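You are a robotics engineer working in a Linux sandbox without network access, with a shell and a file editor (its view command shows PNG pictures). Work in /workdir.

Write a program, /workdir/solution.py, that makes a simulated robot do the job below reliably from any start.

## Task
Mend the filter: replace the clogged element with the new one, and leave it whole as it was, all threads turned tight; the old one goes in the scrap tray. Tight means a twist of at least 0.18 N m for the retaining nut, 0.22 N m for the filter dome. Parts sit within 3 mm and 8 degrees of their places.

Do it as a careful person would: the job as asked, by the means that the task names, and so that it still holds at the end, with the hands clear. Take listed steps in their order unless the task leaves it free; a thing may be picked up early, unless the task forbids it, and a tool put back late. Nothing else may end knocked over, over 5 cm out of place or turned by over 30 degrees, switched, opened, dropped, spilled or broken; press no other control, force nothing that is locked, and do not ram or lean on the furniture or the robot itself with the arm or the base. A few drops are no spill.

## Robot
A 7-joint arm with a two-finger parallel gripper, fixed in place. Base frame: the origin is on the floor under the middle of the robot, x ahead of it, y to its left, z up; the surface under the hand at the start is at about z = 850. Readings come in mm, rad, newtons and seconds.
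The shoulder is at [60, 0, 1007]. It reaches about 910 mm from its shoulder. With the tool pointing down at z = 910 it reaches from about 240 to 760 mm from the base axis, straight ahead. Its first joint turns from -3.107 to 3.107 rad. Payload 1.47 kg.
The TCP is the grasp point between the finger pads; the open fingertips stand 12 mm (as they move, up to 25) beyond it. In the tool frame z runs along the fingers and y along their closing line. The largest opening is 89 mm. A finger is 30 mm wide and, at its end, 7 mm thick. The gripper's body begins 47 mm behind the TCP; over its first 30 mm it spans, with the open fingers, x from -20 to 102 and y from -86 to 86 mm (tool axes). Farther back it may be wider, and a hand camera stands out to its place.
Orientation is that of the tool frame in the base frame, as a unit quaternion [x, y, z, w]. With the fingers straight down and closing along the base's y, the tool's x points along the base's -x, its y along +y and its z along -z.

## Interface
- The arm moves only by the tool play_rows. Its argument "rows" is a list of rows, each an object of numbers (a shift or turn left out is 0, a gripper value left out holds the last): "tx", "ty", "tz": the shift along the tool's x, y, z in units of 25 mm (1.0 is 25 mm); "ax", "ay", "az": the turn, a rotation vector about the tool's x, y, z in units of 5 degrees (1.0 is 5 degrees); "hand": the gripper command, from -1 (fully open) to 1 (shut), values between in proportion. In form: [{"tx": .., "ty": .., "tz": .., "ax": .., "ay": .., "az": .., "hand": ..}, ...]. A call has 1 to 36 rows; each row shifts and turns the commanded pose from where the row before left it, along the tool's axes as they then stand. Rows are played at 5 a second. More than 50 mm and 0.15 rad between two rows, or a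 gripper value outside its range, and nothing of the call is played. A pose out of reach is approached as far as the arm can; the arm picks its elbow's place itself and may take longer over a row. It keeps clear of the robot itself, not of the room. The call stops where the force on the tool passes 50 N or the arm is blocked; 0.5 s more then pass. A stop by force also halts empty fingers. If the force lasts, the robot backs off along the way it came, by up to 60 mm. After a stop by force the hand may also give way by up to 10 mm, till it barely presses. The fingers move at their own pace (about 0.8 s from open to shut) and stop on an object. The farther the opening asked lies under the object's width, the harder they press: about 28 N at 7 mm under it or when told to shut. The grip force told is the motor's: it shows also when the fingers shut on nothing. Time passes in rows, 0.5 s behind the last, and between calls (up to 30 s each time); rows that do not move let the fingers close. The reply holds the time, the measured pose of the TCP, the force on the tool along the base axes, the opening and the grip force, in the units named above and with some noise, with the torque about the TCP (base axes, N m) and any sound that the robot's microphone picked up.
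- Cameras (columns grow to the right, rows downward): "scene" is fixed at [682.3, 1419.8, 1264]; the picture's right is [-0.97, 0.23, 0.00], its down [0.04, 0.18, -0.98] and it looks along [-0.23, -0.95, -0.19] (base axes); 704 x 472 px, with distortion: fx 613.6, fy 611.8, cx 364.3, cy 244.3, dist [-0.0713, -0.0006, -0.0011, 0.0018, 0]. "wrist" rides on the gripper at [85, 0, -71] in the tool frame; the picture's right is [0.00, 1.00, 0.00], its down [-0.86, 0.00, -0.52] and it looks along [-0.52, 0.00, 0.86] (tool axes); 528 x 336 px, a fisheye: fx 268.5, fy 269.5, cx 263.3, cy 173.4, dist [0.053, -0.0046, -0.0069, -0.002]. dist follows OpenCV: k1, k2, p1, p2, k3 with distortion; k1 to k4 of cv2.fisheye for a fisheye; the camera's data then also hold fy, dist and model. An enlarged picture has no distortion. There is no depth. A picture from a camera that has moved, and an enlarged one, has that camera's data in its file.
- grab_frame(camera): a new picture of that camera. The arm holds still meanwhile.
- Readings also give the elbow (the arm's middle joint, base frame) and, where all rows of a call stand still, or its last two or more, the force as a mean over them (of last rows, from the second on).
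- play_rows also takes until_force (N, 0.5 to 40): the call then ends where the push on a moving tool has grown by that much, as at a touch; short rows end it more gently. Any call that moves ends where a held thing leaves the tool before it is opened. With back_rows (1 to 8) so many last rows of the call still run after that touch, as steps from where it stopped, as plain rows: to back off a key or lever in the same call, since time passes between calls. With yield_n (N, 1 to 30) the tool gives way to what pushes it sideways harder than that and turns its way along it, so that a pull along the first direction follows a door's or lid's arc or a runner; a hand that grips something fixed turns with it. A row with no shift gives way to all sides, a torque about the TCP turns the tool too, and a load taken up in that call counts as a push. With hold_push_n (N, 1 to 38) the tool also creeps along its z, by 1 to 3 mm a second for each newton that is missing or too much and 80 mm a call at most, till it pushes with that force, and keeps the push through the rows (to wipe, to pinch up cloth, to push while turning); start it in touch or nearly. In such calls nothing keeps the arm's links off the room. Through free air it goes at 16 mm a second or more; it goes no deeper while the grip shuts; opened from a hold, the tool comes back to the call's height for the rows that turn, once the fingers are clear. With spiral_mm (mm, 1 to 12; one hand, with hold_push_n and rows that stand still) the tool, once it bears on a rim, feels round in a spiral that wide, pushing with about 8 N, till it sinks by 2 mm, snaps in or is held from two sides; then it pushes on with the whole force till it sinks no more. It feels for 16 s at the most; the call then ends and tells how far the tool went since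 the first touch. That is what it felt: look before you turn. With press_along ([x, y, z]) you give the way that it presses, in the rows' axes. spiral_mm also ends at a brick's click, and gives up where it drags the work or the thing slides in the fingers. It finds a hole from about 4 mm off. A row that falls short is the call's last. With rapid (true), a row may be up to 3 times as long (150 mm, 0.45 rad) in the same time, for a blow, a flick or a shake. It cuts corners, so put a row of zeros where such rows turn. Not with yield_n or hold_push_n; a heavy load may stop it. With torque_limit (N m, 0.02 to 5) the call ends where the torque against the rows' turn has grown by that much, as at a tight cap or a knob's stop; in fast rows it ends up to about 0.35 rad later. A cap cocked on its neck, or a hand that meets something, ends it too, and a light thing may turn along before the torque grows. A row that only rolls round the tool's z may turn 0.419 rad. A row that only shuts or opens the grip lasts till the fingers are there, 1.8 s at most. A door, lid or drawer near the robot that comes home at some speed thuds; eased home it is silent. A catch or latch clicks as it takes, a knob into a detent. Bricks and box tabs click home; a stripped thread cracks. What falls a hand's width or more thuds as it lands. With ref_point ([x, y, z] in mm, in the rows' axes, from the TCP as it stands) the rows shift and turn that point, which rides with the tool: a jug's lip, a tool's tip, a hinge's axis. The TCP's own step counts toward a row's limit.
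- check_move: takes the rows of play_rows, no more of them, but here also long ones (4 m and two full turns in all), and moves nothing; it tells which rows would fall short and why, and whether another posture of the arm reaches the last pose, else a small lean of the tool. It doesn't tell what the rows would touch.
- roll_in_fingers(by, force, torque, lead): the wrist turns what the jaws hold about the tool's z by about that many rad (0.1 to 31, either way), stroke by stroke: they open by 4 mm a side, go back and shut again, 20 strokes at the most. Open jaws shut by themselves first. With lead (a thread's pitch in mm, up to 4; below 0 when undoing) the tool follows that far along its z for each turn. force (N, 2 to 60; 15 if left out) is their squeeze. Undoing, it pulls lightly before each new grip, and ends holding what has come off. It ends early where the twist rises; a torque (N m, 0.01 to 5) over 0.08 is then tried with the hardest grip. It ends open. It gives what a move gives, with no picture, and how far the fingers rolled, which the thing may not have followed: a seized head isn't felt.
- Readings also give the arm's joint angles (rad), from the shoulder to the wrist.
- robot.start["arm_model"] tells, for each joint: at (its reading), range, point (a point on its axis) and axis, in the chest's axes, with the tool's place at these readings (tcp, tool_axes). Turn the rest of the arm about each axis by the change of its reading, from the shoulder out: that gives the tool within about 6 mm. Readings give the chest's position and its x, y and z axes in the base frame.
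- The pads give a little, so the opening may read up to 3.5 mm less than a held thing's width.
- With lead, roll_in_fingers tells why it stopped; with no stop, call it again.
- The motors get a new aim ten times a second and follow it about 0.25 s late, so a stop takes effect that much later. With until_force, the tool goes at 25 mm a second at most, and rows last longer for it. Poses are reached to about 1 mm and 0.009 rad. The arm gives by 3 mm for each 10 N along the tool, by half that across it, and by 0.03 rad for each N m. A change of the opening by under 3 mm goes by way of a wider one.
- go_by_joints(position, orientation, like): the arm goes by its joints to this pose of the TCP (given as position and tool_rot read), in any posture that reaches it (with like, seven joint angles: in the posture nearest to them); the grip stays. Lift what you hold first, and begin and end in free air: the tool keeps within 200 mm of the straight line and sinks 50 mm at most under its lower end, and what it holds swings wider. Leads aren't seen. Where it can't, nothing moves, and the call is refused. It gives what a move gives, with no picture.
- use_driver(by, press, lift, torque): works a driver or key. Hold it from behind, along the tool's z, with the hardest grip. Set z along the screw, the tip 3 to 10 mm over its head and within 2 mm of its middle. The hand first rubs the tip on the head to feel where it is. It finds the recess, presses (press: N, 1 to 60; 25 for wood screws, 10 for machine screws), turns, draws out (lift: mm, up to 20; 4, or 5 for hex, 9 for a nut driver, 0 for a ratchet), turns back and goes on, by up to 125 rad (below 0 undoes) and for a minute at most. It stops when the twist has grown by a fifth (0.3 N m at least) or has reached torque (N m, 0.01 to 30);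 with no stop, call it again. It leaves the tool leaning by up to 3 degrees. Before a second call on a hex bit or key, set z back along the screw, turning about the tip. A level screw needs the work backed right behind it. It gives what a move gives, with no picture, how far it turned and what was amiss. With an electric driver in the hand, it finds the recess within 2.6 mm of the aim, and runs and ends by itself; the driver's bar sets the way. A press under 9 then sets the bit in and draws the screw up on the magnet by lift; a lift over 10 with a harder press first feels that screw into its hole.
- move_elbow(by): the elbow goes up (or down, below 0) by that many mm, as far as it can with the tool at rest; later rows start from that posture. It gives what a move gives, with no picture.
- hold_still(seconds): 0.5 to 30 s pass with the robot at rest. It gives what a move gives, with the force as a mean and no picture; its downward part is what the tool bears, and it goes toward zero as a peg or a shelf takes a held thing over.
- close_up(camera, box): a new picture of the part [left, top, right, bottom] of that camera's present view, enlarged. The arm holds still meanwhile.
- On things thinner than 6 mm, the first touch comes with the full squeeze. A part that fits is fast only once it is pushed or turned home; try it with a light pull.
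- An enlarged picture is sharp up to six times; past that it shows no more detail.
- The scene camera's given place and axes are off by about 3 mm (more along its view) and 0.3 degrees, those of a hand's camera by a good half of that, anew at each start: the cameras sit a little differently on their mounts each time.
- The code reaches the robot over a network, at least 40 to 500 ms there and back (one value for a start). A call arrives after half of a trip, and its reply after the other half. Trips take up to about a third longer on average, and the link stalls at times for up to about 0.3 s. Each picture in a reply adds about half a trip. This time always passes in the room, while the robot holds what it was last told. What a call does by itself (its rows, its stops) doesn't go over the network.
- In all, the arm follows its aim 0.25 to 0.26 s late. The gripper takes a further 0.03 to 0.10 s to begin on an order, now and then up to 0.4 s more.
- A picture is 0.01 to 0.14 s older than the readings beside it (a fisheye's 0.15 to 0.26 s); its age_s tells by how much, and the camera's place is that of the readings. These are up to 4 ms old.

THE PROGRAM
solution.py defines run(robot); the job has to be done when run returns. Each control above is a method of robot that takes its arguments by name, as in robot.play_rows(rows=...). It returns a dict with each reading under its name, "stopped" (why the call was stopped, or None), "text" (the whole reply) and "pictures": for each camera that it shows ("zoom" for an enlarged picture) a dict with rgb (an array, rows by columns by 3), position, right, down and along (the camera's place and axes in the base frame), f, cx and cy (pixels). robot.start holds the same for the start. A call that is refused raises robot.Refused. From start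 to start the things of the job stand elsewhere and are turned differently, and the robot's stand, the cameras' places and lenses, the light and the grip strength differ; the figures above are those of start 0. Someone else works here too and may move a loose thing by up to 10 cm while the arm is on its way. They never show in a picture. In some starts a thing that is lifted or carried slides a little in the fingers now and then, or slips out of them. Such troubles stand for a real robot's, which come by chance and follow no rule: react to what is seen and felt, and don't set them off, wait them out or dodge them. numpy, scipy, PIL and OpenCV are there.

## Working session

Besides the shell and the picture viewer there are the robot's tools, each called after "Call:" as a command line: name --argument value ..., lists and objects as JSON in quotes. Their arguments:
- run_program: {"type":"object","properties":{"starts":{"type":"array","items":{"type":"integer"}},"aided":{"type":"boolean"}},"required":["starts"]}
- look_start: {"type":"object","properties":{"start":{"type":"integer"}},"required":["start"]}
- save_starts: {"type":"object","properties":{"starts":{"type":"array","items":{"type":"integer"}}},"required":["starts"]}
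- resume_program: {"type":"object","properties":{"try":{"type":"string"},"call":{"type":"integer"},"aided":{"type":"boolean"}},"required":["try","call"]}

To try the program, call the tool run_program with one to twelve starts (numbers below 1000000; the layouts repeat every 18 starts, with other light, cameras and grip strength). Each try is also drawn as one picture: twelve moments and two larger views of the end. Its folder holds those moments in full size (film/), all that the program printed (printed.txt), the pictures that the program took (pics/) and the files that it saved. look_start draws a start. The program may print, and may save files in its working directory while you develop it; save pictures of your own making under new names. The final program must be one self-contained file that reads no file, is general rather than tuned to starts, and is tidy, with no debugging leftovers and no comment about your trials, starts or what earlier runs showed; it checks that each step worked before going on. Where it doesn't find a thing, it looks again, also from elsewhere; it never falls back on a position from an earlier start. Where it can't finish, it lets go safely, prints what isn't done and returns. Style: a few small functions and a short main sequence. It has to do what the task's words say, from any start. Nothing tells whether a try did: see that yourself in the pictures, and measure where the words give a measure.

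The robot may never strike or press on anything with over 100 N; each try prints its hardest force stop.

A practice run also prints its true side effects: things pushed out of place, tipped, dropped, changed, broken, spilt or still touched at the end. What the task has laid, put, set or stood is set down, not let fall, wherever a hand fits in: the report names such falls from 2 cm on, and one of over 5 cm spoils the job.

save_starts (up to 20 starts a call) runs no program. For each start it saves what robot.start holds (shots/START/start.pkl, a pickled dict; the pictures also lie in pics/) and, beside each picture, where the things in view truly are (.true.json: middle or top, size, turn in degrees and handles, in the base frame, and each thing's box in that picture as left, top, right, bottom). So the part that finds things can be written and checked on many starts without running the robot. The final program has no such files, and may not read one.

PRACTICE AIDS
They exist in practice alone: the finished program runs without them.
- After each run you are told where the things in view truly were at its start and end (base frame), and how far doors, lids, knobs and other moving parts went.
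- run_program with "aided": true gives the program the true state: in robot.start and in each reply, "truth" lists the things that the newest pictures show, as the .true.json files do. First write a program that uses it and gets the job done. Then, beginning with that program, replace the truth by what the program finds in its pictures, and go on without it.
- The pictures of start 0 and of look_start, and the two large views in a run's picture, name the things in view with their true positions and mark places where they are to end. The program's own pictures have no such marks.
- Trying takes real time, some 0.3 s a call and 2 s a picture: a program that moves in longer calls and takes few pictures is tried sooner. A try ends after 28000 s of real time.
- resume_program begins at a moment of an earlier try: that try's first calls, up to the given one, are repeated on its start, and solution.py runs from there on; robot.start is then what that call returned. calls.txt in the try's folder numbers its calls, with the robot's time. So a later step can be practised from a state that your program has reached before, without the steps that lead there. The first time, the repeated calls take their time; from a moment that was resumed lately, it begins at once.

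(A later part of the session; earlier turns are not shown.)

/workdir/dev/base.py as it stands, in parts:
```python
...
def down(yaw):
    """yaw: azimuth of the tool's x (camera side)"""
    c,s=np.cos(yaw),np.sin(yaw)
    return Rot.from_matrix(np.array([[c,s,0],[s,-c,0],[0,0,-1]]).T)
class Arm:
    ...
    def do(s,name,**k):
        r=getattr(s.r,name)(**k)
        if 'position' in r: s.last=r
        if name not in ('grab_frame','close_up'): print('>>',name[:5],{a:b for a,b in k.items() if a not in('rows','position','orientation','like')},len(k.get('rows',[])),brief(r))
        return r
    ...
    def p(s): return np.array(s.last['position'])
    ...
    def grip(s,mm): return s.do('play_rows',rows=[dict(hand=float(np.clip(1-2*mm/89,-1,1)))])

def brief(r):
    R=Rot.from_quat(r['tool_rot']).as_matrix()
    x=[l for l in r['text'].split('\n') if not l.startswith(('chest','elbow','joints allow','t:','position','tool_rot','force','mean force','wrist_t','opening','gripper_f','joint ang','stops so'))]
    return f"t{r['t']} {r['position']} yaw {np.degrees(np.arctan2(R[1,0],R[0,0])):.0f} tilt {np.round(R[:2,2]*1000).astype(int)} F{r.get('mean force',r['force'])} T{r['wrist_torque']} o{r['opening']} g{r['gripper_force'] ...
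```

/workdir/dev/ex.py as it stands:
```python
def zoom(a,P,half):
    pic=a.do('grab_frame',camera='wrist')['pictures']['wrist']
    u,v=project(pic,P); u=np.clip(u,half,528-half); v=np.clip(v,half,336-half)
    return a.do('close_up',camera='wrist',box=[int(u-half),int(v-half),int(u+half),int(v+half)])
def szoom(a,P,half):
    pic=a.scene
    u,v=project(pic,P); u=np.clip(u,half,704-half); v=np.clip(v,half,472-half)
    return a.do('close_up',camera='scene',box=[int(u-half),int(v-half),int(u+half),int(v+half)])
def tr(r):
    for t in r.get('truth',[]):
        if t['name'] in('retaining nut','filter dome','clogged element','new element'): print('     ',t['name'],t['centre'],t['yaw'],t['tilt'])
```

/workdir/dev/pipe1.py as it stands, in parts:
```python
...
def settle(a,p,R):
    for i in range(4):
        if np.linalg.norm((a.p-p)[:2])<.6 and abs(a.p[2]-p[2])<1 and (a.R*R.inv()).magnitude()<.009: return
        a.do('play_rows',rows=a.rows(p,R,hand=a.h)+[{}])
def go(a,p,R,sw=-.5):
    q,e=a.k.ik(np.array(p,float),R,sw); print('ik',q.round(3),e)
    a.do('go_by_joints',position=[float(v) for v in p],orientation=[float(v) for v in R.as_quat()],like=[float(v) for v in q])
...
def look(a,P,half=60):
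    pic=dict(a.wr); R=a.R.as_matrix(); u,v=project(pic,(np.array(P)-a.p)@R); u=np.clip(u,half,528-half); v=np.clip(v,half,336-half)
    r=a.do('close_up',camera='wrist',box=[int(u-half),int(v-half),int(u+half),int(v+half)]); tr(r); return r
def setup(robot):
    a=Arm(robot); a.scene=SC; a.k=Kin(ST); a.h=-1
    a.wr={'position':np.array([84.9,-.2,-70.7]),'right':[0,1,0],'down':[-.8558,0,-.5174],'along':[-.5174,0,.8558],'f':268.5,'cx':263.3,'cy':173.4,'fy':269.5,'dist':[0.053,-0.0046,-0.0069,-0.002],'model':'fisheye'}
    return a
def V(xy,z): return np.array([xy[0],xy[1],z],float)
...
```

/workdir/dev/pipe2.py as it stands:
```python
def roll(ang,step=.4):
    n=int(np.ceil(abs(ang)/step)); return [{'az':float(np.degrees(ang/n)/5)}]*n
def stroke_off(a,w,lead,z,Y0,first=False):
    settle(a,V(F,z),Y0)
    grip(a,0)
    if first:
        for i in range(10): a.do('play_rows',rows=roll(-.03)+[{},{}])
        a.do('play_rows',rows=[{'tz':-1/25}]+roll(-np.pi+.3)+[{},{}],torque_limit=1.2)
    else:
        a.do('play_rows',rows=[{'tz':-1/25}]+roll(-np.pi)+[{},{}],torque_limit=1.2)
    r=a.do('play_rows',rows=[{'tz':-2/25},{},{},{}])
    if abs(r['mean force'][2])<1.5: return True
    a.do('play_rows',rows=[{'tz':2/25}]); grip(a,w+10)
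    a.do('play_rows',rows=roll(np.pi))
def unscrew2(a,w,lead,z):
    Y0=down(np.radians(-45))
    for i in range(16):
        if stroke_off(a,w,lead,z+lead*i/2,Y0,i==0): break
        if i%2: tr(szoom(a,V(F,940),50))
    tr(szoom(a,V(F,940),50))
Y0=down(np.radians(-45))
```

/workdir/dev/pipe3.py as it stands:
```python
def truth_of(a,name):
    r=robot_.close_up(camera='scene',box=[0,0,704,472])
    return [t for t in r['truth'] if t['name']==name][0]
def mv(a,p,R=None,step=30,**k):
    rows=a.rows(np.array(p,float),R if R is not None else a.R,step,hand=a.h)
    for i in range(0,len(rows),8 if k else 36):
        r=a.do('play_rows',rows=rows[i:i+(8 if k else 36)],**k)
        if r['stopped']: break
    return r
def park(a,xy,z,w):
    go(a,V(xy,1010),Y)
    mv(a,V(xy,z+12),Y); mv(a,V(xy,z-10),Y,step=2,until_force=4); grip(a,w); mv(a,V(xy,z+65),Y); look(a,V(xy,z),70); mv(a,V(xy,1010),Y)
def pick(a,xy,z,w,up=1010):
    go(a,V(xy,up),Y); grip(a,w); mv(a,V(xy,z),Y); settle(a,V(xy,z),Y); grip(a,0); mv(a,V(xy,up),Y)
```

View /workdir/dev/o.png

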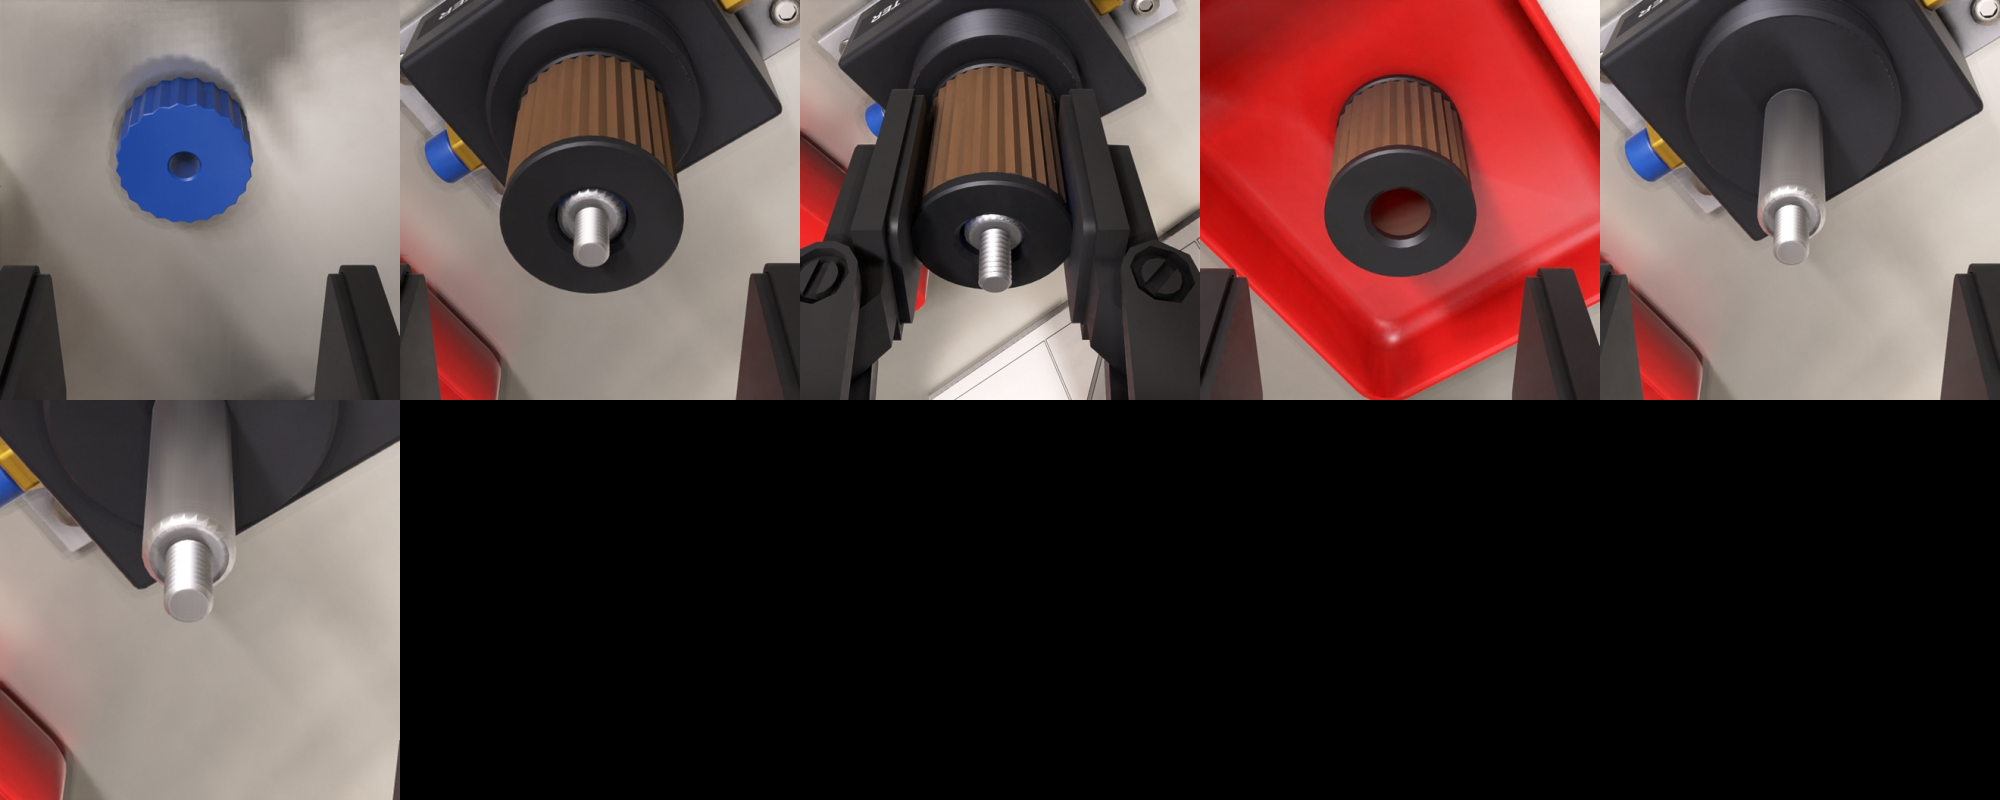

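```bash
cd /workdir/dev; cat > pipe4.py <<'E'
def lean(yaw,l): return down(np.radians(yaw))*Rot.from_rotvec([0,np.radians(l),0])
def screw(a,w,lead,z,tq,n):
    Y1=down(np.radians(135))
    for i in range(n):
        r=a.do('play_rows',rows=[{'tz':1/25}]+roll(np.pi,.2)+[{},{}],torque_limit=tq)
        if r['stopped']:
            a.do('hold_still',seconds=1); tr(szoom(a,V(F,940),50)); return
        if i<3:
            a.do('play_rows',rows=[{'tz':-3/25},{},{},{}]); a.do('play_rows',rows=[{'tz':3/25}])
        z=a.p[2]
        grip(a,w+10); a.do('play_rows',rows=roll(-np.pi)); settle(a,V(F,z),Y1); grip(a,0)
        if i%2: tr(szoom(a,V(F,940),50))
E
cat base.py cam.py ex.py scene2.txt kin.py pipe1.py pipe2.py pipe3.py pipe4.py > ../solution.py; cat >> ../solution.py <<'E'
def run(robot):
    global robot_,Y; robot_=robot
    a=setup(robot); a.h=0.; a.do('hold_still',seconds=.5)
    e=truth_of(a,'new element')['centre']
    Y=lean(37,18); print(Y.as_matrix())
    go(a,V(e,950),Y,-.3); look(a,V(e,890),60)
    grip(a,46); mv(a,V(e,884),Y); settle(a,V(e,884),Y); grip(a,0); mv(a,V(e,990),Y); look(a,a.p,90)
    go(a,V(F,1000),Y); settle(a,V(F,990),Y)
    szoom(a,V(F,940),40)
    mv(a,V(F,920),step=3,until_force=5); tr(szoom(a,V(F,920),40))
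    grip(a,44); mv(a,V(F,1000),Y); look(a,V(F,930),60)
    e=truth_of(a,'retaining nut')['centre']
    Y=down(np.radians(20))
    pick(a,e,875,44)
    Y1=down(np.radians(135))
    go(a,V(F,1000),Y1); settle(a,V(F,980),Y1); look(a,a.p,90)
    szoom(a,V(F,940),40)
    mv(a,V(F,955),step=1,until_force=3); tr(szoom(a,V(F,940),40))
    screw(a,30,1,961,.25,18)
    grip(a,44); mv(a,V(F,1000),Y1)
E
```

```text
(no output)
```

Call:
resume_program --try "010_start2" --call 221 --aided true

```text
start 2: the program ran to its end; ended at 502 s after 117 calls; force stops 0; side effects: none; picture: runs/011_start2/film.png
truly, at the start (base frame, mm): new element middle [629.0, 427.0, 870.0], turned 125.0 degrees; retaining nut middle [566.0, 325.0, 943.0], turned -135.0 degrees; filter dome middle [566.0, 325.0, 922.0], turned -135.0 degrees; clogged element middle [566.0, 325.0, 916.0], turned -135.0 degrees; vac scrap top [484.0, 216.0, 854.0], turned -135.0 degrees; scrap tray middle [484.0, 216.0, 864.0], turned -135.0 degrees
truly, at the end (base frame, mm): new element middle [628.0, 427.0, 870.0], turned 124.0 degrees; retaining nut middle [566.0, 325.0, 943.0], turned 126.0 degrees; filter dome middle [363.0, 402.0, 888.0], turned -171.0 degrees; clogged element middle [486.0, 216.0, 874.0], turned -135.0 degrees; vac scrap top [484.0, 216.0, 854.0], turned -135.0 degrees; scrap tray middle [484.0, 216.0, 864.0], turned -135.0 degrees; leaflet middle [723.0, 155.0, 983.0], turned -119.0 degrees
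 F[-0.23, 0.07, -0.22] T[0.0, 0.0, 0.01] o39.5 g0.0 j3 0.34 j7 1.461 
>> play_ {} 8 t474.7 [565.9, 324.4, 961.1] yaw 135 tilt [0 0] F[1.0, 0.1, 0.1] T[0.0, 0.04, -0.01] o39.5 g0.0 j3 0.848 j7 -1.518 
>> play_ {} 2 t475.8 [565.1, 325.4, 961.0] yaw 135 tilt [-1 -2] F[-0.1, 0.3, -0.1] T[0.0, 0.0, -0.01] o39.5 g0.1 j3 0.846 j7 -1.515 
>> play_ {} 1 t476.8 [565.3, 325.5, 961.1] yaw 135 tilt [-1 -2] F[0.68, 0.45, 0.2] T[-0.04, -0.01, 0.04] o30.8 g28.0 j3 0.846 j7 -1.517 
      new element [628.0, 427.0, 870.0] 124.0 0
      retaining nut [566.0, 325.0, 944.0] 126.0 0
      filter dome [363.0, 402.0, 888.0] -171.0 0
      clogged element [486.0, 216.0, 874.0] -135.0 0
>> play_ {'torque_limit': 0.25} 19 t481.6 [566.0, 325.2, 960.4] yaw -45 tilt [-1 -2] F[-0.1, -0.02, 2.71] T[0.0, 0.02, 0.0] o30.8 g27.8 j3 0.312 j7 1.452 
>> play_ {} 1 t482.6 [565.9, 325.1, 959.1] yaw -45 tilt [-3 -3] F[-0.23, 0.0, 0.93] T[-0.02, 0.02, 0.01] o39.4 g0.0 j3 0.314 j7 1.445 
>> play_ {} 8 t484.9 [565.4, 325.9, 959.9] yaw 135 tilt [3 1] F[-0.2, 0.7, -0.3] T[-0.01, 0.0, -0.01] o39.4 g0.2 j3 0.857 j7 -1.518 
>> play_ {} 2 t486.0 [565.2, 324.5, 959.5] yaw 135 tilt [ 2 -1] F[-0.4, 0.0, 0.1] T[-0.02, 0.03, -0.01] o39.4 g0.1 j3 0.853 j7 -1.508 
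>> play_ {} 2 t487.0 [566.3, 325.9, 960.7] yaw 135 tilt [-8 -3] F[0.0, 1.3, 0.0] T[-0.05, -0.03, -0.03] o39.4 g0.0 j3 0.853 j7 -1.518 
>> play_ {} 2 t488.1 [566.0, 324.8, 960.9] yaw 135 tilt [ 2 -1] F[-0.5, -0.3, -0.4] T[0.0, 0.02, -0.01] o39.4 g0.1 j3 0.855 j7 -1.517 
>> play_ {} 1 t489.3 [566.0, 324.8, 961.1] yaw 135 tilt [ 2 -1] F[-0.09, 0.04, 0.24] T[-0.01, 0.0, 0.0] o30.9 g27.8 j3 0.855 j7 -1.517 
>> play_ {'torque_limit': 0.25} 19 t493.7 [564.8, 325.9, 960.2] yaw -45 tilt [ 2 -1] F[-0.6, 1.7, -0.2] T[0.01, 0.03, -0.17] o30.9 g27.7 j3 0.333 j7 1.449 stopped in row 18: the torque grew by the amount asked; the commanded pose is now the measured one
>> hold_ {'seconds': 1} 0 t495.4 [564.8, 325.9, 960.2] yaw -45 tilt [ 2 -1] F[-0.23, 0.6, 0.42] T[0.03, 0.0, -0.25] o30.9 g28.3 j3 0.333 j7 1.447 
      new element [628.0, 427.0, 870.0] 124.0 0
      retaining nut [566.0, 325.0, 943.0] 126.0 0
      filter dome [363.0, 402.0, 888.0] -171.0 0
      clogged element [486.0, 216.0, 874.0] -135.0 0
>> play_ {} 1 t496.6 [564.8, 326.0, 960.2] yaw -44 tilt [ 2 -1] F[0.25, 0.16, -0.27] T[-0.02, 0.03, 0.0] o43.5 g0.0 j3 0.335 j7 1.44 
>> play_ {} 23 t501.9 [565.7, 326.6, 999.1] yaw 135 tilt [3 1] F[0.0, 0.5, -0.2] T[-0.01, 0.01, 0.0] o43.5 g0.0 j3 0.84 j7 -1.543
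```

```bash
cd /workdir; grep -E '^>>|nut' runs/011_start2/printed.txt | cut -c1-200 | grep -v '^>> play_ {} 2 ' | head -70; tail -3 runs/011_start2/calls.txt
```

```text
>> hold_ {'seconds': 0.5} 0 t317.7 [565.6, 325.0, 989.7] yaw 100 tilt [0 3] F[-0.29, 0.09, 0.04] T[0.02, -0.01, 0.0] o43.6 g0.1 j3 0.857 j7 -0.925 
>> go_by {} 0 t320.0 [628.8, 427.5, 949.9] yaw 37 tilt [247 183] F[-0.3, 0.3, 0.7] T[0.0, -0.01, -0.03] o43.6 g0.1 j3 0.449 j7 0.183 
      retaining nut [515.0, 448.0, 857.0] 11.0 0
>> play_ {} 1 t321.7 [629.0, 426.8, 950.3] yaw 37 tilt [249 184] F[-0.13, 0.14, -0.14] T[-0.01, 0.01, 0.02] o45.6 g0.1 j3 0.449 j7 0.182 
>> play_ {} 3 t323.1 [627.0, 426.6, 884.9] yaw 37 tilt [245 190] F[0.9, 0.1, 0.4] T[-0.02, -0.03, 0.01] o45.6 g0.0 j3 0.421 j7 0.209 
>> play_ {} 1 t326.9 [628.6, 427.1, 883.3] yaw 37 tilt [245 190] F[0.08, 0.05, -0.03] T[0.01, 0.02, 0.01] o31.3 g27.7 j3 0.419 j7 0.208 
>> play_ {} 4 t328.9 [628.3, 427.6, 990.2] yaw 37 tilt [248 185] F[-0.8, -0.3, -0.8] T[-0.01, 0.03, 0.01] o0.0 g21.5 j3 0.445 j7 0.162 stopped in row 4: the held thing left the tool; the commanded pos
      retaining nut [515.0, 448.0, 857.0] 11.0 0
>> go_by {} 0 t329.9 [628.2, 427.7, 990.3] yaw 37 tilt [248 185] F[0.6, -0.3, 0.2] T[0.01, 0.0, 0.03] o0.0 g21.9 j3 0.443 j7 0.162 stopped: the held thing left the tool; the commanded pose is now the 
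>> play_ {} 6 t331.8 [566.4, 324.0, 990.3] yaw 37 tilt [250 186] F[0.3, -0.3, -1.5] T[-0.03, 0.02, -0.05] o0.0 g21.9 j3 0.508 j7 0.005 
>> play_ {'until_force': 5} 8 t336.7 [565.9, 326.2, 971.5] yaw 37 tilt [242 185] F[-0.5, 0.0, 0.2] T[-0.01, -0.01, 0.02] o0.0 g21.9 j3 0.501 j7 0.017 stopped in row 8: the force on the tool changed by
      retaining nut [515.0, 448.0, 857.0] 11.0 0
>> play_ {} 1 t338.2 [565.7, 326.4, 971.5] yaw 37 tilt [241 185] F[-0.02, -0.14, 0.09] T[-0.02, -0.03, -0.02] o44.3 g0.2 j3 0.501 j7 0.017 
>> play_ {} 1 t339.1 [565.5, 325.6, 999.1] yaw 37 tilt [249 185] F[0.4, -0.9, 0.2] T[0.0, 0.03, -0.01] o44.3 g0.1 j3 0.506 j7 0.005 
      retaining nut [515.0, 448.0, 857.0] 11.0 0
>> go_by {} 0 t341.3 [515.3, 448.1, 1009.9] yaw 20 tilt [-4 -1] F[0.0, -0.6, -0.7] T[-0.01, -0.04, -0.01] o44.3 g0.0 j3 0.723 j7 0.634 
>> play_ {} 1 t342.1 [515.3, 448.0, 1009.9] yaw 20 tilt [-4 -1] F[0.18, 0.32, -0.41] T[-0.01, 0.04, -0.01] o44.3 g0.1 j3 0.721 j7 0.632 
>> play_ {} 5 t343.9 [514.3, 447.6, 875.1] yaw 20 tilt [ 3 -4] F[0.5, 0.3, -0.9] T[0.01, -0.02, 0.0] o44.3 g0.1 j3 0.702 j7 0.71 
>> play_ {} 1 t346.2 [515.3, 448.0, 875.2] yaw 20 tilt [3 5] F[0.01, 0.1, 0.44] T[0.01, -0.04, 0.0] o30.9 g27.6 j3 0.703 j7 0.707 
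>> play_ {} 5 t348.1 [516.9, 448.1, 1010.6] yaw 20 tilt [0 2] F[-0.3, 0.5, 0.4] T[0.04, 0.0, 0.01] o30.9 g27.8 j3 0.705 j7 0.623 
>> go_by {} 0 t351.4 [565.7, 325.6, 999.9] yaw 135 tilt [-4  2] F[0.4, 0.1, -0.5] T[-0.01, 0.0, 0.02] o30.9 g27.8 j3 0.922 j7 -1.506 
      retaining nut [566.0, 325.0, 962.0] 126.0 0
>> play_ {'until_force': 3} 8 t357.4 [564.9, 324.9, 971.6] yaw 135 tilt [-4  2] F[0.3, 0.2, -0.2] T[-0.03, 0.02, 0.0] o30.9 g28.0 j3 0.915 j7 -1.504 
>> play_ {'until_force': 3} 8 t359.3 [565.3, 325.8, 967.3] yaw 135 tilt [-3  3] F[-0.8, 0.8, -0.1] T[0.03, 0.03, 0.02] o30.9 g27.6 j3 0.913 j7 -1.503 stopped in row 7: the force on the tool changed by
      retaining nut [566.0, 325.0, 949.0] 127.0 0
>> play_ {'torque_limit': 0.25} 19 t364.0 [566.0, 325.0, 966.9] yaw -45 tilt [ 4 -2] F[3.1, 2.27, -0.35] T[0.0, 0.01, 0.0] o30.9 g27.5 j3 0.379 j7 1.471 
>> play_ {} 4 t365.5 [566.0, 325.0, 966.9] yaw -45 tilt [ 4 -2] F[4.78, 3.61, -4.66] T[0.01, -0.04, 0.0] o30.9 g27.8 j3 0.379 j7 1.471 
>> play_ {} 1 t366.4 [566.0, 325.0, 966.9] yaw -45 tilt [ 3 -3] F[3.1, 0.8, 0.4] T[0.0, 0.0, 0.03] o30.9 g27.7 j3 0.379 j7 1.471 
>> play_ {} 1 t367.4 [565.4, 324.7, 966.8] yaw -45 tilt [2 4] F[0.76, 0.36, 0.12] T[-0.01, 0.0, -0.05] o39.6 g0.1 j3 0.38 j7 1.464 
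>> play_ {} 8 t369.6 [564.7, 324.9, 966.6] yaw 135 tilt [2 4] F[1.0, -0.2, 0.1] T[0.01, 0.0, 0.01] o39.6 g0.0 j3 0.894 j7 -1.51 
>> play_ {} 1 t372.0 [566.0, 324.8, 966.4] yaw 135 tilt [0 4] F[0.02, -0.2, 0.23] T[0.03, 0.0, 0.01] o30.5 g28.6 j3 0.89 j7 -1.506 
>> play_ {'torque_limit': 0.25} 19 t376.4 [565.4, 325.8, 966.1] yaw -46 tilt [-7 -1] F[-2.69, 1.74, 0.23] T[-0.02, 0.04, -0.01] o30.5 g28.5 j3 0.349 j7 1.466 
>> play_ {} 4 t377.9 [565.4, 325.8, 966.1] yaw -46 tilt [-8 -3] F[-0.92, 3.15, -3.61] T[-0.01, 0.03, 0.01] o30.5 g28.3 j3 0.347 j7 1.466 
>> play_ {} 1 t378.8 [565.5, 325.8, 966.1] yaw -46 tilt [-8 -3] F[-1.8, 0.5, -1.2] T[-0.11, 0.15, -0.04] o30.5 g27.9 j3 0.347 j7 1.466 
>> play_ {} 1 t379.8 [566.4, 324.8, 966.0] yaw -45 tilt [-1 -2] F[-0.65, 0.62, -0.11] T[0.0, -0.03, 0.04] o39.8 g0.1 j3 0.349 j7 1.459 
>> play_ {} 8 t382.1 [566.6, 325.9, 966.4] yaw 135 tilt [0 0] F[-0.6, 0.3, 0.7] T[-0.04, 0.0, 0.01] o39.8 g0.0 j3 0.901 j7 -1.499 
>> play_ {} 1 t384.4 [566.0, 325.2, 966.2] yaw 135 tilt [0 0] F[1.37, 1.21, 0.05] T[0.02, -0.01, 0.01] o31.0 g27.8 j3 0.901 j7 -1.496 
      retaining nut [566.0, 325.0, 948.0] 126.0 0
>> play_ {'torque_limit': 0.25} 19 t389.1 [565.3, 325.6, 965.6] yaw -46 tilt [-1 -2] F[2.19, 3.17, 0.71] T[0.01, 0.01, 0.06] o31.0 g28.6 j3 0.368 j7 1.471 
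>> play_ {} 4 t390.6 [565.3, 325.6, 965.6] yaw -46 tilt [-1 -2] F[3.71, 5.05, -2.16] T[0.08, -0.04, 0.0] o31.0 g28.4 j3 0.368 j7 1.471 
>> play_ {} 1 t391.4 [565.3, 325.6, 965.6] yaw -46 tilt [-1 -2] F[3.1, 4.5, 0.2] T[-0.01, 0.02, 0.04] o31.0 g27.8 j3 0.368 j7 1.471 
>> play_ {} 1 t392.9 [565.2, 325.6, 965.5] yaw -46 tilt [-1 -2] F[-0.07, 0.07, 0.19] T[-0.01, 0.03, 0.0] o39.6 g0.1 j3 0.367 j7 1.471 
>> play_ {} 8 t395.2 [564.7, 325.1, 965.8] yaw 135 tilt [0 0] F[-1.1, 1.2, 0.4] T[-0.05, 0.0, 0.0] o39.6 g0.1 j3 0.881 j7 -1.508 
>> play_ {} 1 t398.6 [566.6, 324.5, 965.1] yaw 135 tilt [-3 -1] F[0.72, -0.38, 0.05] T[-0.01, -0.02, 0.0] o30.8 g27.6 j3 0.876 j7 -1.513 
>> play_ {'torque_limit': 0.25} 19 t403.0 [564.7, 326.1, 964.5] yaw -45 tilt [-1  3] F[-2.47, 1.53, 2.17] T[-0.01, 0.0, 0.04] o30.8 g28.2 j3 0.34 j7 1.447 
>> play_ {} 1 t404.1 [566.2, 324.6, 963.6] yaw -45 tilt [0 0] F[-0.42, 0.07, 0.5] T[0.04, 0.0, -0.01] o39.9 g0.1 j3 0.339 j7 1.449 
>> play_ {} 8 t406.5 [566.6, 324.9, 964.0] yaw 135 tilt [ 2 -1] F[-0.3, -0.2, 0.6] T[0.03, -0.06, 0.02] o39.9 g0.1 j3 0.883 j7 -1.51 
>> play_ {} 1 t408.8 [565.6, 325.3, 964.1] yaw 135 tilt [3 1] F[0.77, 0.58, 0.13] T[0.01, -0.01, 0.01] o30.7 g28.2 j3 0.885 j7 -1.506 
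      retaining nut [566.0, 325.0, 947.0] 126.0 0
>> play_ {'torque_limit': 0.25} 19 t413.5 [565.6, 325.3, 963.6] yaw -45 tilt [-2  1] F[2.16, 1.15, 2.03] T[-0.04, 0.04, 0.04] o30.7 g28.5 j3 0.354 j7 1.463 
>> play_ {} 1 t414.6 [564.9, 325.0, 962.9] yaw -45 tilt [-2  1] F[0.81, 0.52, -0.05] T[-0.01, 0.0, -0.02] o39.6 g0.0 j3 0.356 j7 1.464 
>> play_ {} 8 t416.8 [565.0, 325.1, 964.1] yaw 135 tilt [3 1] F[-0.5, -0.2, 0.2] T[-0.01, 0.0, 0.0] o39.6 g0.1 j3 0.869 j7 -1.515 
>> play_ {} 1 t422.4 [566.0, 325.2, 964.6] yaw 135 tilt [-3  3] F[-0.08, -0.53, 0.09] T[-0.06, -0.03, 0.0] o30.6 g27.9 j3 0.866 j7 -1.517 
>> play_ {'torque_limit': 0.25} 19 t426.9 [565.4, 325.7, 964.1] yaw -45 tilt [1 2] F[0.88, 2.92, 2.55] T[-0.04, 0.04, 0.04] o30.6 g27.9 j3 0.333 j7 1.452 
>> play_ {} 1 t428.0 [565.2, 324.9, 963.0] yaw -45 tilt [1 2] F[0.43, 0.64, 0.72] T[0.01, 0.0, -0.01] o39.6 g0.0 j3 0.333 j7 1.452 
>> play_ {} 8 t430.2 [565.1, 326.0, 964.0] yaw 135 tilt [2 6] F[-0.1, -0.2, -1.1] T[-0.01, 0.0, 0.03] o39.6 g0.0 j3 0.876 j7 -1.517 
>> play_ {} 1 t435.9 [565.7, 325.6, 964.5] yaw 135 tilt [ 1 -7] F[-0.25, -0.12, 0.01] T[0.02, 0.01, -0.01] o30.7 g28.3 j3 0.869 j7 -1.508 
      retaining nut [566.0, 325.0, 946.0] 126.0 0
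>> play_ {'torque_limit': 0.25} 19 t440.6 [565.9, 325.3, 964.0] yaw -45 tilt [ 2 -1] F[0.34, -0.02, 0.59] T[-0.05, -0.01, -0.02] o30.7 g27.9 j3 0.333 j7 1.456 
>> play_ {} 1 t441.6 [565.9, 325.3, 964.0] yaw -45 tilt [ 2 -1] F[0.06, 0.09, 0.03] T[0.01, -0.03, -0.01] o39.6 g0.0 j3 0.335 j7 1.456 
>> play_ {} 8 t443.9 [564.9, 326.0, 964.1] yaw 135 tilt [ 6 -2] F[-0.3, 0.0, 0.2] T[-0.03, -0.02, 0.02] o39.6 g0.0 j3 0.876 j7 -1.506 
>> play_ {} 1 t447.2 [565.7, 325.3, 963.7] yaw 135 tilt [2 6] F[0.11, -0.05, 0.27] T[-0.04, 0.0, -0.01] o30.8 g27.8 j3 0.878 j7 -1.508 
>> play_ {'torque_limit': 0.25} 19 t451.7 [565.5, 325.6, 963.2] yaw -45 tilt [3 1] F[0.59, 0.74, 0.82] T[0.0, 0.01, -0.03] o30.8 g27.8 j3 0.354 j7 1.461 
>> play_ {} 1 t452.7 [565.5, 325.3, 962.9] yaw -45 tilt [3 1] F[0.15, 0.15, 0.02] T[0.0, 0.04, 0.02] o39.6 g0.0 j3 0.354 j7 1.461 
>> play_ {} 8 t455.1 [565.4, 326.1, 963.1] yaw 135 tilt [0 6] F[0.6, 0.5, 1.0] T[0.0, 0.02, -0.04] o39.6 g0.0 j3 0.862 j7 -1.511 
>> play_ {} 1 t457.4 [565.7, 325.1, 963.0] yaw 135 tilt [ 4 -2] F[1.24, 0.87, 0.35] T[0.02, -0.03, 0.03] o30.9 g27.9 j3 0.859 j7 -1.511 
      retaining nut [566.0, 325.0, 945.0] 126.0 0
>> play_ {'torque_limit': 0.25} 19 t462.1 [565.4, 325.7, 962.5] yaw -45 tilt [-3 -1] F[1.11, 2.6, 1.29] T[-0.01, 0.05, 0.01] o30.9 g27.8 j3 0.325 j7 1.452 
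>> play_ {} 1 t463.2 [565.4, 324.3, 962.2] yaw -45 tilt [-3 -1] F[0.39, 0.92, 0.36] T[-0.02, -0.02, 0.01] o39.8 g0.0 j3 0.325 j7 1.452 
>> play_ {} 8 t465.4 [565.6, 324.6, 961.9] yaw 135 tilt [ 4 -2] F[-0.2, -0.1, -0.1] T[-0.02, 0.01, 0.0] o39.8 g0.1 j3 0.873 j7 -1.508 
336 495.5 s close_up
337 496.6 s play_rows
338 501.9 s play_rows
```

```bash
cd /workdir/dev; cat base.py cam.py ex.py scene2.txt kin.py pipe1.py pipe2.py pipe3.py pipe4.py > ../solution.py; cat >> ../solution.py <<'E'
def curve(a,name,step,n):
    for i in range(n):
        r=robot_.play_rows(rows=roll(step)+[{},{}]); a.last=r
        print('curve',brief(r)[0:200], truth_of(a,name)['yaw'] if i%3==2 else '')
def run(robot):
    global robot_,Y; robot_=robot
    a=setup(robot); a.h=1.; a.do('hold_still',seconds=.5)
    curve(a,'retaining nut',.02,15)
    Y1=down(np.radians(135))
    grip(a,44); mv(a,V(F,1000),Y1)
    e=truth_of(a,'filter dome')['centre']
    Y=down(np.radians(90))
    pick(a,e,906,72,1035)
    if a.last['opening']<40: 
        grip(a,72); e=truth_of(a,'filter dome')['centre']; pick(a,e,906,72,1035)
    go(a,V(F,1035),Y1); settle(a,V(F,1030),Y1); look(a,a.p,110)
    mv(a,V(F,960),Y1,step=5,until_force=5); settle(a,V(F,958),Y1)
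    mv(a,V(F,935),step=1,until_force=3); tr(szoom(a,V(F,940),40))
    screw(a,54,2,940,.2,10)
    curve(a,'filter dome',.04,30)
    grip(a,70); mv(a,V(F,1000))
E
```

```text
(no output)
```

Call:
resume_program --try "011_start2" --call 335 --aided true

```text
start 2: the program ran to its end; ended at 681 s after 132 calls; force stops 1, the hardest at 58 N; side effects: none; picture: runs/012_start2/film.png
truly, at the start (base frame, mm): new element middle [629.0, 427.0, 870.0], turned 125.0 degrees; retaining nut middle [566.0, 325.0, 943.0], turned -135.0 degrees; filter dome middle [566.0, 325.0, 922.0], turned -135.0 degrees; clogged element middle [566.0, 325.0, 916.0], turned -135.0 degrees; vac scrap top [484.0, 216.0, 854.0], turned -135.0 degrees; scrap tray middle [484.0, 216.0, 864.0], turned -135.0 degrees
truly, at the end (base frame, mm): new element middle [517.0, 212.0, 870.0], turned 71.0 degrees; retaining nut middle [566.0, 325.0, 944.0], turned -91.0 degrees; filter dome middle [566.0, 325.0, 922.0], turned -126.0 degrees; clogged element middle [481.0, 216.0, 874.0], turned -137.0 degrees; vac scrap top [485.0, 216.0, 854.0], turned -135.0 degrees; scrap tray middle [485.0, 216.0, 864.0], turned -135.0 degrees; leaflet middle [723.0, 155.0, 983.0], turned -119.0 degrees
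curve t662.9 [565.8, 324.4, 943.2] yaw -75 tilt [0 3] F[-0.84, -2.37, 0.15] T[-0.01, 0.01, 0.68] o52.8 g27.7 j3 0.162 j7 1.92 hardest press of base, trunk or arm so far: 35 N 
curve t664.1 [565.4, 325.7, 943.1] yaw -77 tilt [-3  0] F[-0.12, -0.95, -0.11] T[-0.03, 0.09, 0.61] o52.8 g28.3 j3 0.155 j7 1.962 hardest press of base, trunk or arm so far: 35 N 
curve t665.4 [565.4, 325.7, 943.2] yaw -79 tilt [-1 -2] F[-0.31, -0.32, 0.06] T[0.01, -0.05, 0.57] o52.8 g27.7 j3 0.15 j7 1.997 hardest press of base, trunk or arm so far: 35 N -126.0
curve t666.9 [565.6, 326.6, 943.3] yaw -81 tilt [-2  1] F[0.6, 0.96, -0.04] T[0.0, 0.02, 0.75] o52.8 g28.2 j3 0.143 j7 2.033 hardest press of base, trunk or arm so far: 35 N 
curve t668.1 [565.7, 325.4, 943.3] yaw -84 tilt [0 3] F[-0.77, -2.19, 0.11] T[0.06, -0.09, 0.58] o52.8 g27.2 j3 0.136 j7 2.075 hardest press of base, trunk or arm so far: 35 N 
curve t669.4 [565.5, 326.1, 943.3] yaw -86 tilt [-1  1] F[1.01, 1.05, 0.08] T[0.02, 0.01, 0.69] o52.8 g27.1 j3 0.131 j7 2.108 hardest press of base, trunk or arm so far: 35 N -126.0
curve t670.9 [565.6, 325.3, 943.4] yaw -89 tilt [0 3] F[-0.47, -1.85, 0.36] T[-0.02, -0.04, 0.65] o52.8 g27.1 j3 0.122 j7 2.15 hardest press of base, trunk or arm so far: 35 N 
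curve t672.2 [565.7, 326.1, 943.5] yaw -90 tilt [-1  1] F[1.18, 0.64, -0.56] T[0.0, 0.06, 0.69] o52.8 g27.8 j3 0.117 j7 2.185 hardest press of base, trunk or arm so far: 35 N 
curve t674.2 [565.5, 324.8, 943.5] yaw -93 tilt [0 3] F[-1.35, -0.47, 0.29] T[0.03, -0.05, 0.65] o52.8 g27.1 j3 0.11 j7 2.225 hardest press of base, trunk or arm so far: 35 N -126.0
curve t675.6 [565.7, 326.0, 943.5] yaw -95 tilt [0 3] F[0.17, 0.94, 1.9] T[0.0, 0.02, 0.65] o52.8 g27.9 j3 0.105 j7 2.264 hardest press of base, trunk or arm so far: 35 N 
curve t676.9 [565.8, 324.9, 943.6] yaw -98 tilt [0 3] F[2.14, 2.04, 2.21] T[0.01, 0.05, 0.56] o52.8 g28.2 j3 0.098 j7 2.3 hardest press of base, trunk or arm so far: 35 N 
curve t678.2 [565.7, 326.0, 943.4] yaw -100 tilt [3 3] F[1.1, 0.93, 2.74] T[-0.02, 0.0, 0.58] o52.8 g27.5 j3 0.091 j7 2.342 hardest press of base, trunk or arm so far: 35 N -126.0
>> play_ {} 1 t679.5 [564.9, 325.7, 942.2] yaw -101 tilt [-4 -1] F[0.13, 0.54, 0.72] T[0.02, -0.03, 0.04] o69.9 g0.1 j3 0.087 j7 2.36 hardest press of base, trunk or arm so far: 35 N
>> play_ {} 2 t680.5 [563.1, 326.2, 1001.1] yaw -101 tilt [-3  0] F[0.0, -0.2, -0.5] T[0.0, -0.01, -0.02] o69.9 g0.0 j3 0.086 j7 2.358 hardest press of base, trunk or arm so far: 35 N
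```

```bash
cd /workdir; grep -E '^curve' runs/012_start2/printed.txt | sed -E 's/\[5[^]]*\]//; s/tilt \[[^]]*\]//; s/F\[[^]]*\]//; s/j3 [^ ]*//' | cut -c1-130; grep -E '^>>|dome' runs/012_start2/printed.txt | cut -c1-200 | grep -E 'until|torque_l|dome|{} 4|stopped'
```

```text
curve t499.6  yaw -45   T[0.02, -0.02, 0.3] o30.6 g27.4  j7 1.436  
curve t500.9  yaw -46   T[0.05, -0.05, 0.31] o30.6 g27.4  j7 1.452  
curve t502.1  yaw -47   T[0.0, -0.04, 0.34] o30.6 g28.1  j7 1.471  124.0
curve t503.6  yaw -48   T[0.02, -0.01, 0.31] o30.6 g28.2  j7 1.491  
curve t504.9  yaw -49   T[0.06, -0.06, 0.2] o30.6 g28.1  j7 1.515  
curve t506.1  yaw -50   T[0.01, 0.04, 0.28] o30.6 g27.8  j7 1.531  124.0
curve t507.6  yaw -52   T[0.01, 0.03, 0.2] o30.6 g27.7  j7 1.55  
curve t508.9  yaw -53   T[0.03, 0.02, 0.31] o30.6 g28.1  j7 1.569  
curve t510.9  yaw -54   T[0.0, -0.05, 0.18] o30.2 g28.2  j7 1.587  124.0
curve t512.4  yaw -55   T[0.02, -0.01, 0.36] o30.2 g27.9  j7 1.602  
curve t513.6  yaw -56   T[0.0, -0.02, 0.45] o30.2 g27.9  j7 1.62  
curve t514.9  yaw -57   T[0.0, 0.02, 0.45] o30.2 g28.0  j7 1.644  124.0
curve t516.4  yaw -58   T[0.0, -0.02, 0.46] o30.2 g27.5  j7 1.658  
curve t517.7  yaw -59   T[0.03, -0.02, 0.5] o30.2 g28.1  j7 1.677  
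curve t519.0  yaw -60   T[0.07, -0.11, 0.46] o31.0 g27.8  j7 1.696  124.0
curve t638.1  yaw -34   T[0.01, 0.0, 0.29] o52.8 g27.8  j7 1.25 hardest press of base, trunk or arm so far: 35 N 
curve t639.4  yaw -36   T[-0.04, 0.0, 0.28] o52.8 g27.9  j7 1.285 hardest press of base, trunk or arm so far: 35 N 
curve t640.6  yaw -38   T[-0.04, 0.03, 0.34] o52.8 g28.2  j7 1.321 hardest press of base, trunk or arm so far: 35 N -119.0
curve t642.1  yaw -41   T[0.0, 0.03, 0.36] o52.8 g28.4  j7 1.358 hardest press of base, trunk or arm so far: 35 N 
curve t643.4  yaw -43   T[0.0, 0.04, 0.41] o52.8 g27.5  j7 1.396 hardest press of base, trunk or arm so far: 35 N 
curve t645.4  yaw -45   T[-0.02, 0.0, 0.4] o52.8 g27.6  j7 1.433 hardest press of base, trunk or arm so far: 35 N -125.0
curve t646.9  yaw -46   T[-0.01, 0.04, 0.99] o52.8 g27.7  j7 1.454 hardest press of base, trunk or arm so far: 35 N 
curve t648.1  yaw -49   T[-0.08, 0.03, 0.67] o52.8 g27.7  j7 1.501 hardest press of base, trunk or arm so far: 35 N 
curve t649.4  yaw -51   T[0.01, 0.05, 0.73] o52.8 g27.5  j7 1.536 hardest press of base, trunk or arm so far: 35 N -126.0
curve t650.9  yaw -54   T[0.21, 0.0, 0.61] o52.8 g27.3  j7 1.578 hardest press of base, trunk or arm so far: 35 N 
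curve t652.1  yaw -56   T[0.13, -0.07, 0.62] o52.8 g27.6  j7 1.618 hardest press of base, trunk or arm so far: 35 N 
curve t653.4  yaw -58   T[0.0, 0.01, 0.82] o52.8 g27.8  j7 1.651 hardest press of base, trunk or arm so far: 35 N -126.0
curve t654.9  yaw -61   T[0.06, -0.03, 0.53] o52.8 g27.7  j7 1.691 hardest press of base, trunk or arm so far: 35 N 
curve t656.1  yaw -63   T[-0.06, 0.07, 0.61] o52.8 g27.8  j7 1.731 hardest press of base, trunk or arm so far: 35 N 
curve t657.4  yaw -66   T[0.0, -0.04, 0.5] o52.8 g27.2  j7 1.772 hardest press of base, trunk or arm so far: 35 N -126.0
curve t658.9  yaw -68   T[-0.04, -0.03, 0.63] o52.8 g27.5  j7 1.805 hardest press of base, trunk or arm so far: 35 N 
curve t660.2  yaw -70   T[0.02, -0.01, 0.59] o52.8 g27.7  j7 1.845 hardest press of base, trunk or arm so far: 35 N 
curve t661.4  yaw -72   T[0.01, -0.03, 0.74] o52.8 g27.7  j7 1.876 hardest press of base, trunk or arm so far: 35 N -126.0
curve t662.9  yaw -75   T[-0.01, 0.01, 0.68] o52.8 g27.7  j7 1.92 hardest press of base, trunk or arm so far: 35 N 
curve t664.1  yaw -77   T[-0.03, 0.09, 0.61] o52.8 g28.3  j7 1.962 hardest press of base, trunk or arm so far: 35 N 
curve t665.4  yaw -79   T[0.01, -0.05, 0.57] o52.8 g27.7  j7 1.997 hardest press of base, trunk or arm so far: 35 N -126.0
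curve t666.9  yaw -81   T[0.0, 0.02, 0.75] o52.8 g28.2  j7 2.033 hardest press of base, trunk or arm so far: 35 N 
curve t668.1  yaw -84   T[0.06, -0.09, 0.58] o52.8 g27.2  j7 2.075 hardest press of base, trunk or arm so far: 35 N 
curve t669.4  yaw -86   T[0.02, 0.01, 0.69] o52.8 g27.1  j7 2.108 hardest press of base, trunk or arm so far: 35 N -126.0
curve t670.9  yaw -89   T[-0.02, -0.04, 0.65] o52.8 g27.1  j7 2.15 hardest press of base, trunk or arm so far: 35 N 
curve t672.2  yaw -90   T[0.0, 0.06, 0.69] o52.8 g27.8  j7 2.185 hardest press of base, trunk or arm so far: 35 N 
curve t674.2  yaw -93   T[0.03, -0.05, 0.65] o52.8 g27.1  j7 2.225 hardest press of base, trunk or arm so far: 35 N -126.0
curve t675.6  yaw -95   T[0.0, 0.02, 0.65] o52.8 g27.9  j7 2.264 hardest press of base, trunk or arm so far: 35 N 
curve t676.9  yaw -98   T[0.01, 0.05, 0.56] o52.8 g28.2  j7 2.3 hardest press of base, trunk or arm so far: 35 N 
curve t678.2  yaw -100   T[-0.02, 0.0, 0.58] o52.8 g27.5  j7 2.342 hardest press of base, trunk or arm so far: 35 N -126.0
>> play_ {} 21 t525.4 [572.1, 313.8, 984.8] yaw -163 tilt [-22   9] F[-0.4, 0.5, 0.4] T[-0.05, 0.02, -0.03] o43.9 g0.0 j3 -1.051 j7 3.053 the forearm leant on something, up to 39 N; stopped in row 15:
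>> go_by {} 0 t527.6 [525.9, 326.7, 958.5] yaw -133 tilt [-182   22] F[-34.2, -3.2, 1.9] T[-0.19, 0.22, -0.22] o44.4 g0.1 j3 -0.777 j7 2.642 stopped: the force on the tool passed its limit at 58 N (th
>> play_ {} 17 t530.9 [506.4, 331.5, 952.2] yaw -163 tilt [-138   72] F[0.3, 0.5, 0.2] T[-0.02, -0.02, 0.0] o72.6 g0.1 j3 -1.063 j7 3.072 the forearm leant on something, up to 35 N; stopped in row 5: 
>> play_ {} 15 t531.8 [506.8, 330.4, 953.4] yaw -163 tilt [-140   78] F[0.5, -0.5, 0.3] T[0.03, -0.02, -0.04] o72.6 g0.1 j3 -1.077 j7 3.068 the forearm leant on something, up to 26 N; stopped in row 2
      filter dome [564.0, 326.0, 1012.0] -126.0 1
>> play_ {'until_force': 5} 8 t559.0 [565.4, 324.6, 992.3] yaw 135 tilt [-2  1] F[-0.3, 0.1, -0.2] T[0.01, -0.02, 0.01] o52.5 g28.0 j3 0.878 j7 -1.529 hardest press of base, trunk or arm so far: 35 N
>> play_ {'until_force': 5} 7 t561.1 [565.4, 324.1, 959.4] yaw 135 tilt [-2  1] F[-0.7, 0.4, -0.3] T[-0.02, -0.01, -0.03] o52.5 g27.8 j3 0.864 j7 -1.517 hardest press of base, trunk or arm so far: 35 
>> play_ {'until_force': 3} 8 t564.4 [566.9, 325.4, 950.5] yaw 135 tilt [0 0] F[0.4, -0.7, 0.2] T[-0.04, -0.07, 0.0] o52.5 g27.4 j3 0.857 j7 -1.503 hardest press of base, trunk or arm so far: 35 N
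>> play_ {'until_force': 3} 8 t566.1 [566.6, 324.5, 946.9] yaw 135 tilt [4 0] F[2.1, 1.0, 0.9] T[0.01, -0.01, -0.01] o52.5 g27.0 j3 0.855 j7 -1.501 hardest press of base, trunk or arm so far: 35 N; st
      filter dome [566.0, 325.0, 928.0] -126.0 0
>> play_ {'torque_limit': 0.2} 19 t570.8 [564.8, 326.5, 945.8] yaw -45 tilt [-3 -1] F[-1.34, 2.31, -0.06] T[-0.07, 0.28, 0.0] o52.5 g26.7 j3 0.33 j7 1.463 hardest press of base, trunk or arm so far: 3
>> play_ {} 4 t572.3 [564.8, 326.5, 945.8] yaw -45 tilt [-3 -1] F[0.19, 3.15, -5.16] T[0.04, 0.15, 0.02] o52.5 g27.1 j3 0.33 j7 1.463 hardest press of base, trunk or arm so far: 35 N
>> play_ {'torque_limit': 0.2} 19 t583.8 [564.6, 326.5, 945.4] yaw -45 tilt [-4 -5] F[-1.66, 1.65, 2.12] T[-0.04, 0.27, 0.02] o52.8 g27.0 j3 0.305 j7 1.454 hardest press of base, trunk or arm so far: 
>> play_ {} 4 t585.2 [564.6, 326.5, 945.4] yaw -45 tilt [-4 -5] F[-0.78, 2.91, -1.93] T[-0.02, 0.2, 0.0] o52.8 g27.3 j3 0.305 j7 1.454 hardest press of base, trunk or arm so far: 35 N
      filter dome [566.0, 325.0, 926.0] -126.0 0
>> play_ {'torque_limit': 0.2} 19 t598.4 [565.9, 325.1, 944.7] yaw -45 tilt [-4  2] F[0.46, 0.41, 0.21] T[-0.02, -0.06, -0.05] o52.6 g27.7 j3 0.293 j7 1.443 hardest press of base, trunk or arm so far:
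>> play_ {} 4 t599.8 [565.9, 325.1, 944.7] yaw -45 tilt [-4  2] F[0.54, -1.25, -5.35] T[0.04, -0.05, -0.02] o52.6 g27.3 j3 0.293 j7 1.443 hardest press of base, trunk or arm so far: 35 N
>> play_ {'torque_limit': 0.2} 19 t612.5 [565.5, 325.6, 943.9] yaw -45 tilt [-1  3] F[-2.75, -1.72, 1.12] T[0.05, -0.04, 0.05] o52.7 g27.8 j3 0.278 j7 1.44 hardest press of base, trunk or arm so far: 
      filter dome [566.0, 325.0, 924.0] -126.0 0
>> play_ {'torque_limit': 0.2} 19 t624.6 [565.4, 325.6, 943.1] yaw -45 tilt [-1  3] F[-0.65, 0.44, -0.07] T[0.0, -0.04, 0.03] o52.9 g27.9 j3 0.262 j7 1.428 hardest press of base, trunk or arm so far: 
>> play_ {'torque_limit': 0.2} 19 t634.9 [565.5, 325.5, 942.7] yaw -33 tilt [-1 -2] F[0.1, -0.2, -0.4] T[0.0, 0.0, -0.27] o52.8 g27.8 j3 0.283 j7 1.23 hardest press of base, trunk or arm so far: 35 N;
      filter dome [566.0, 325.0, 922.0] -113.0 0
```

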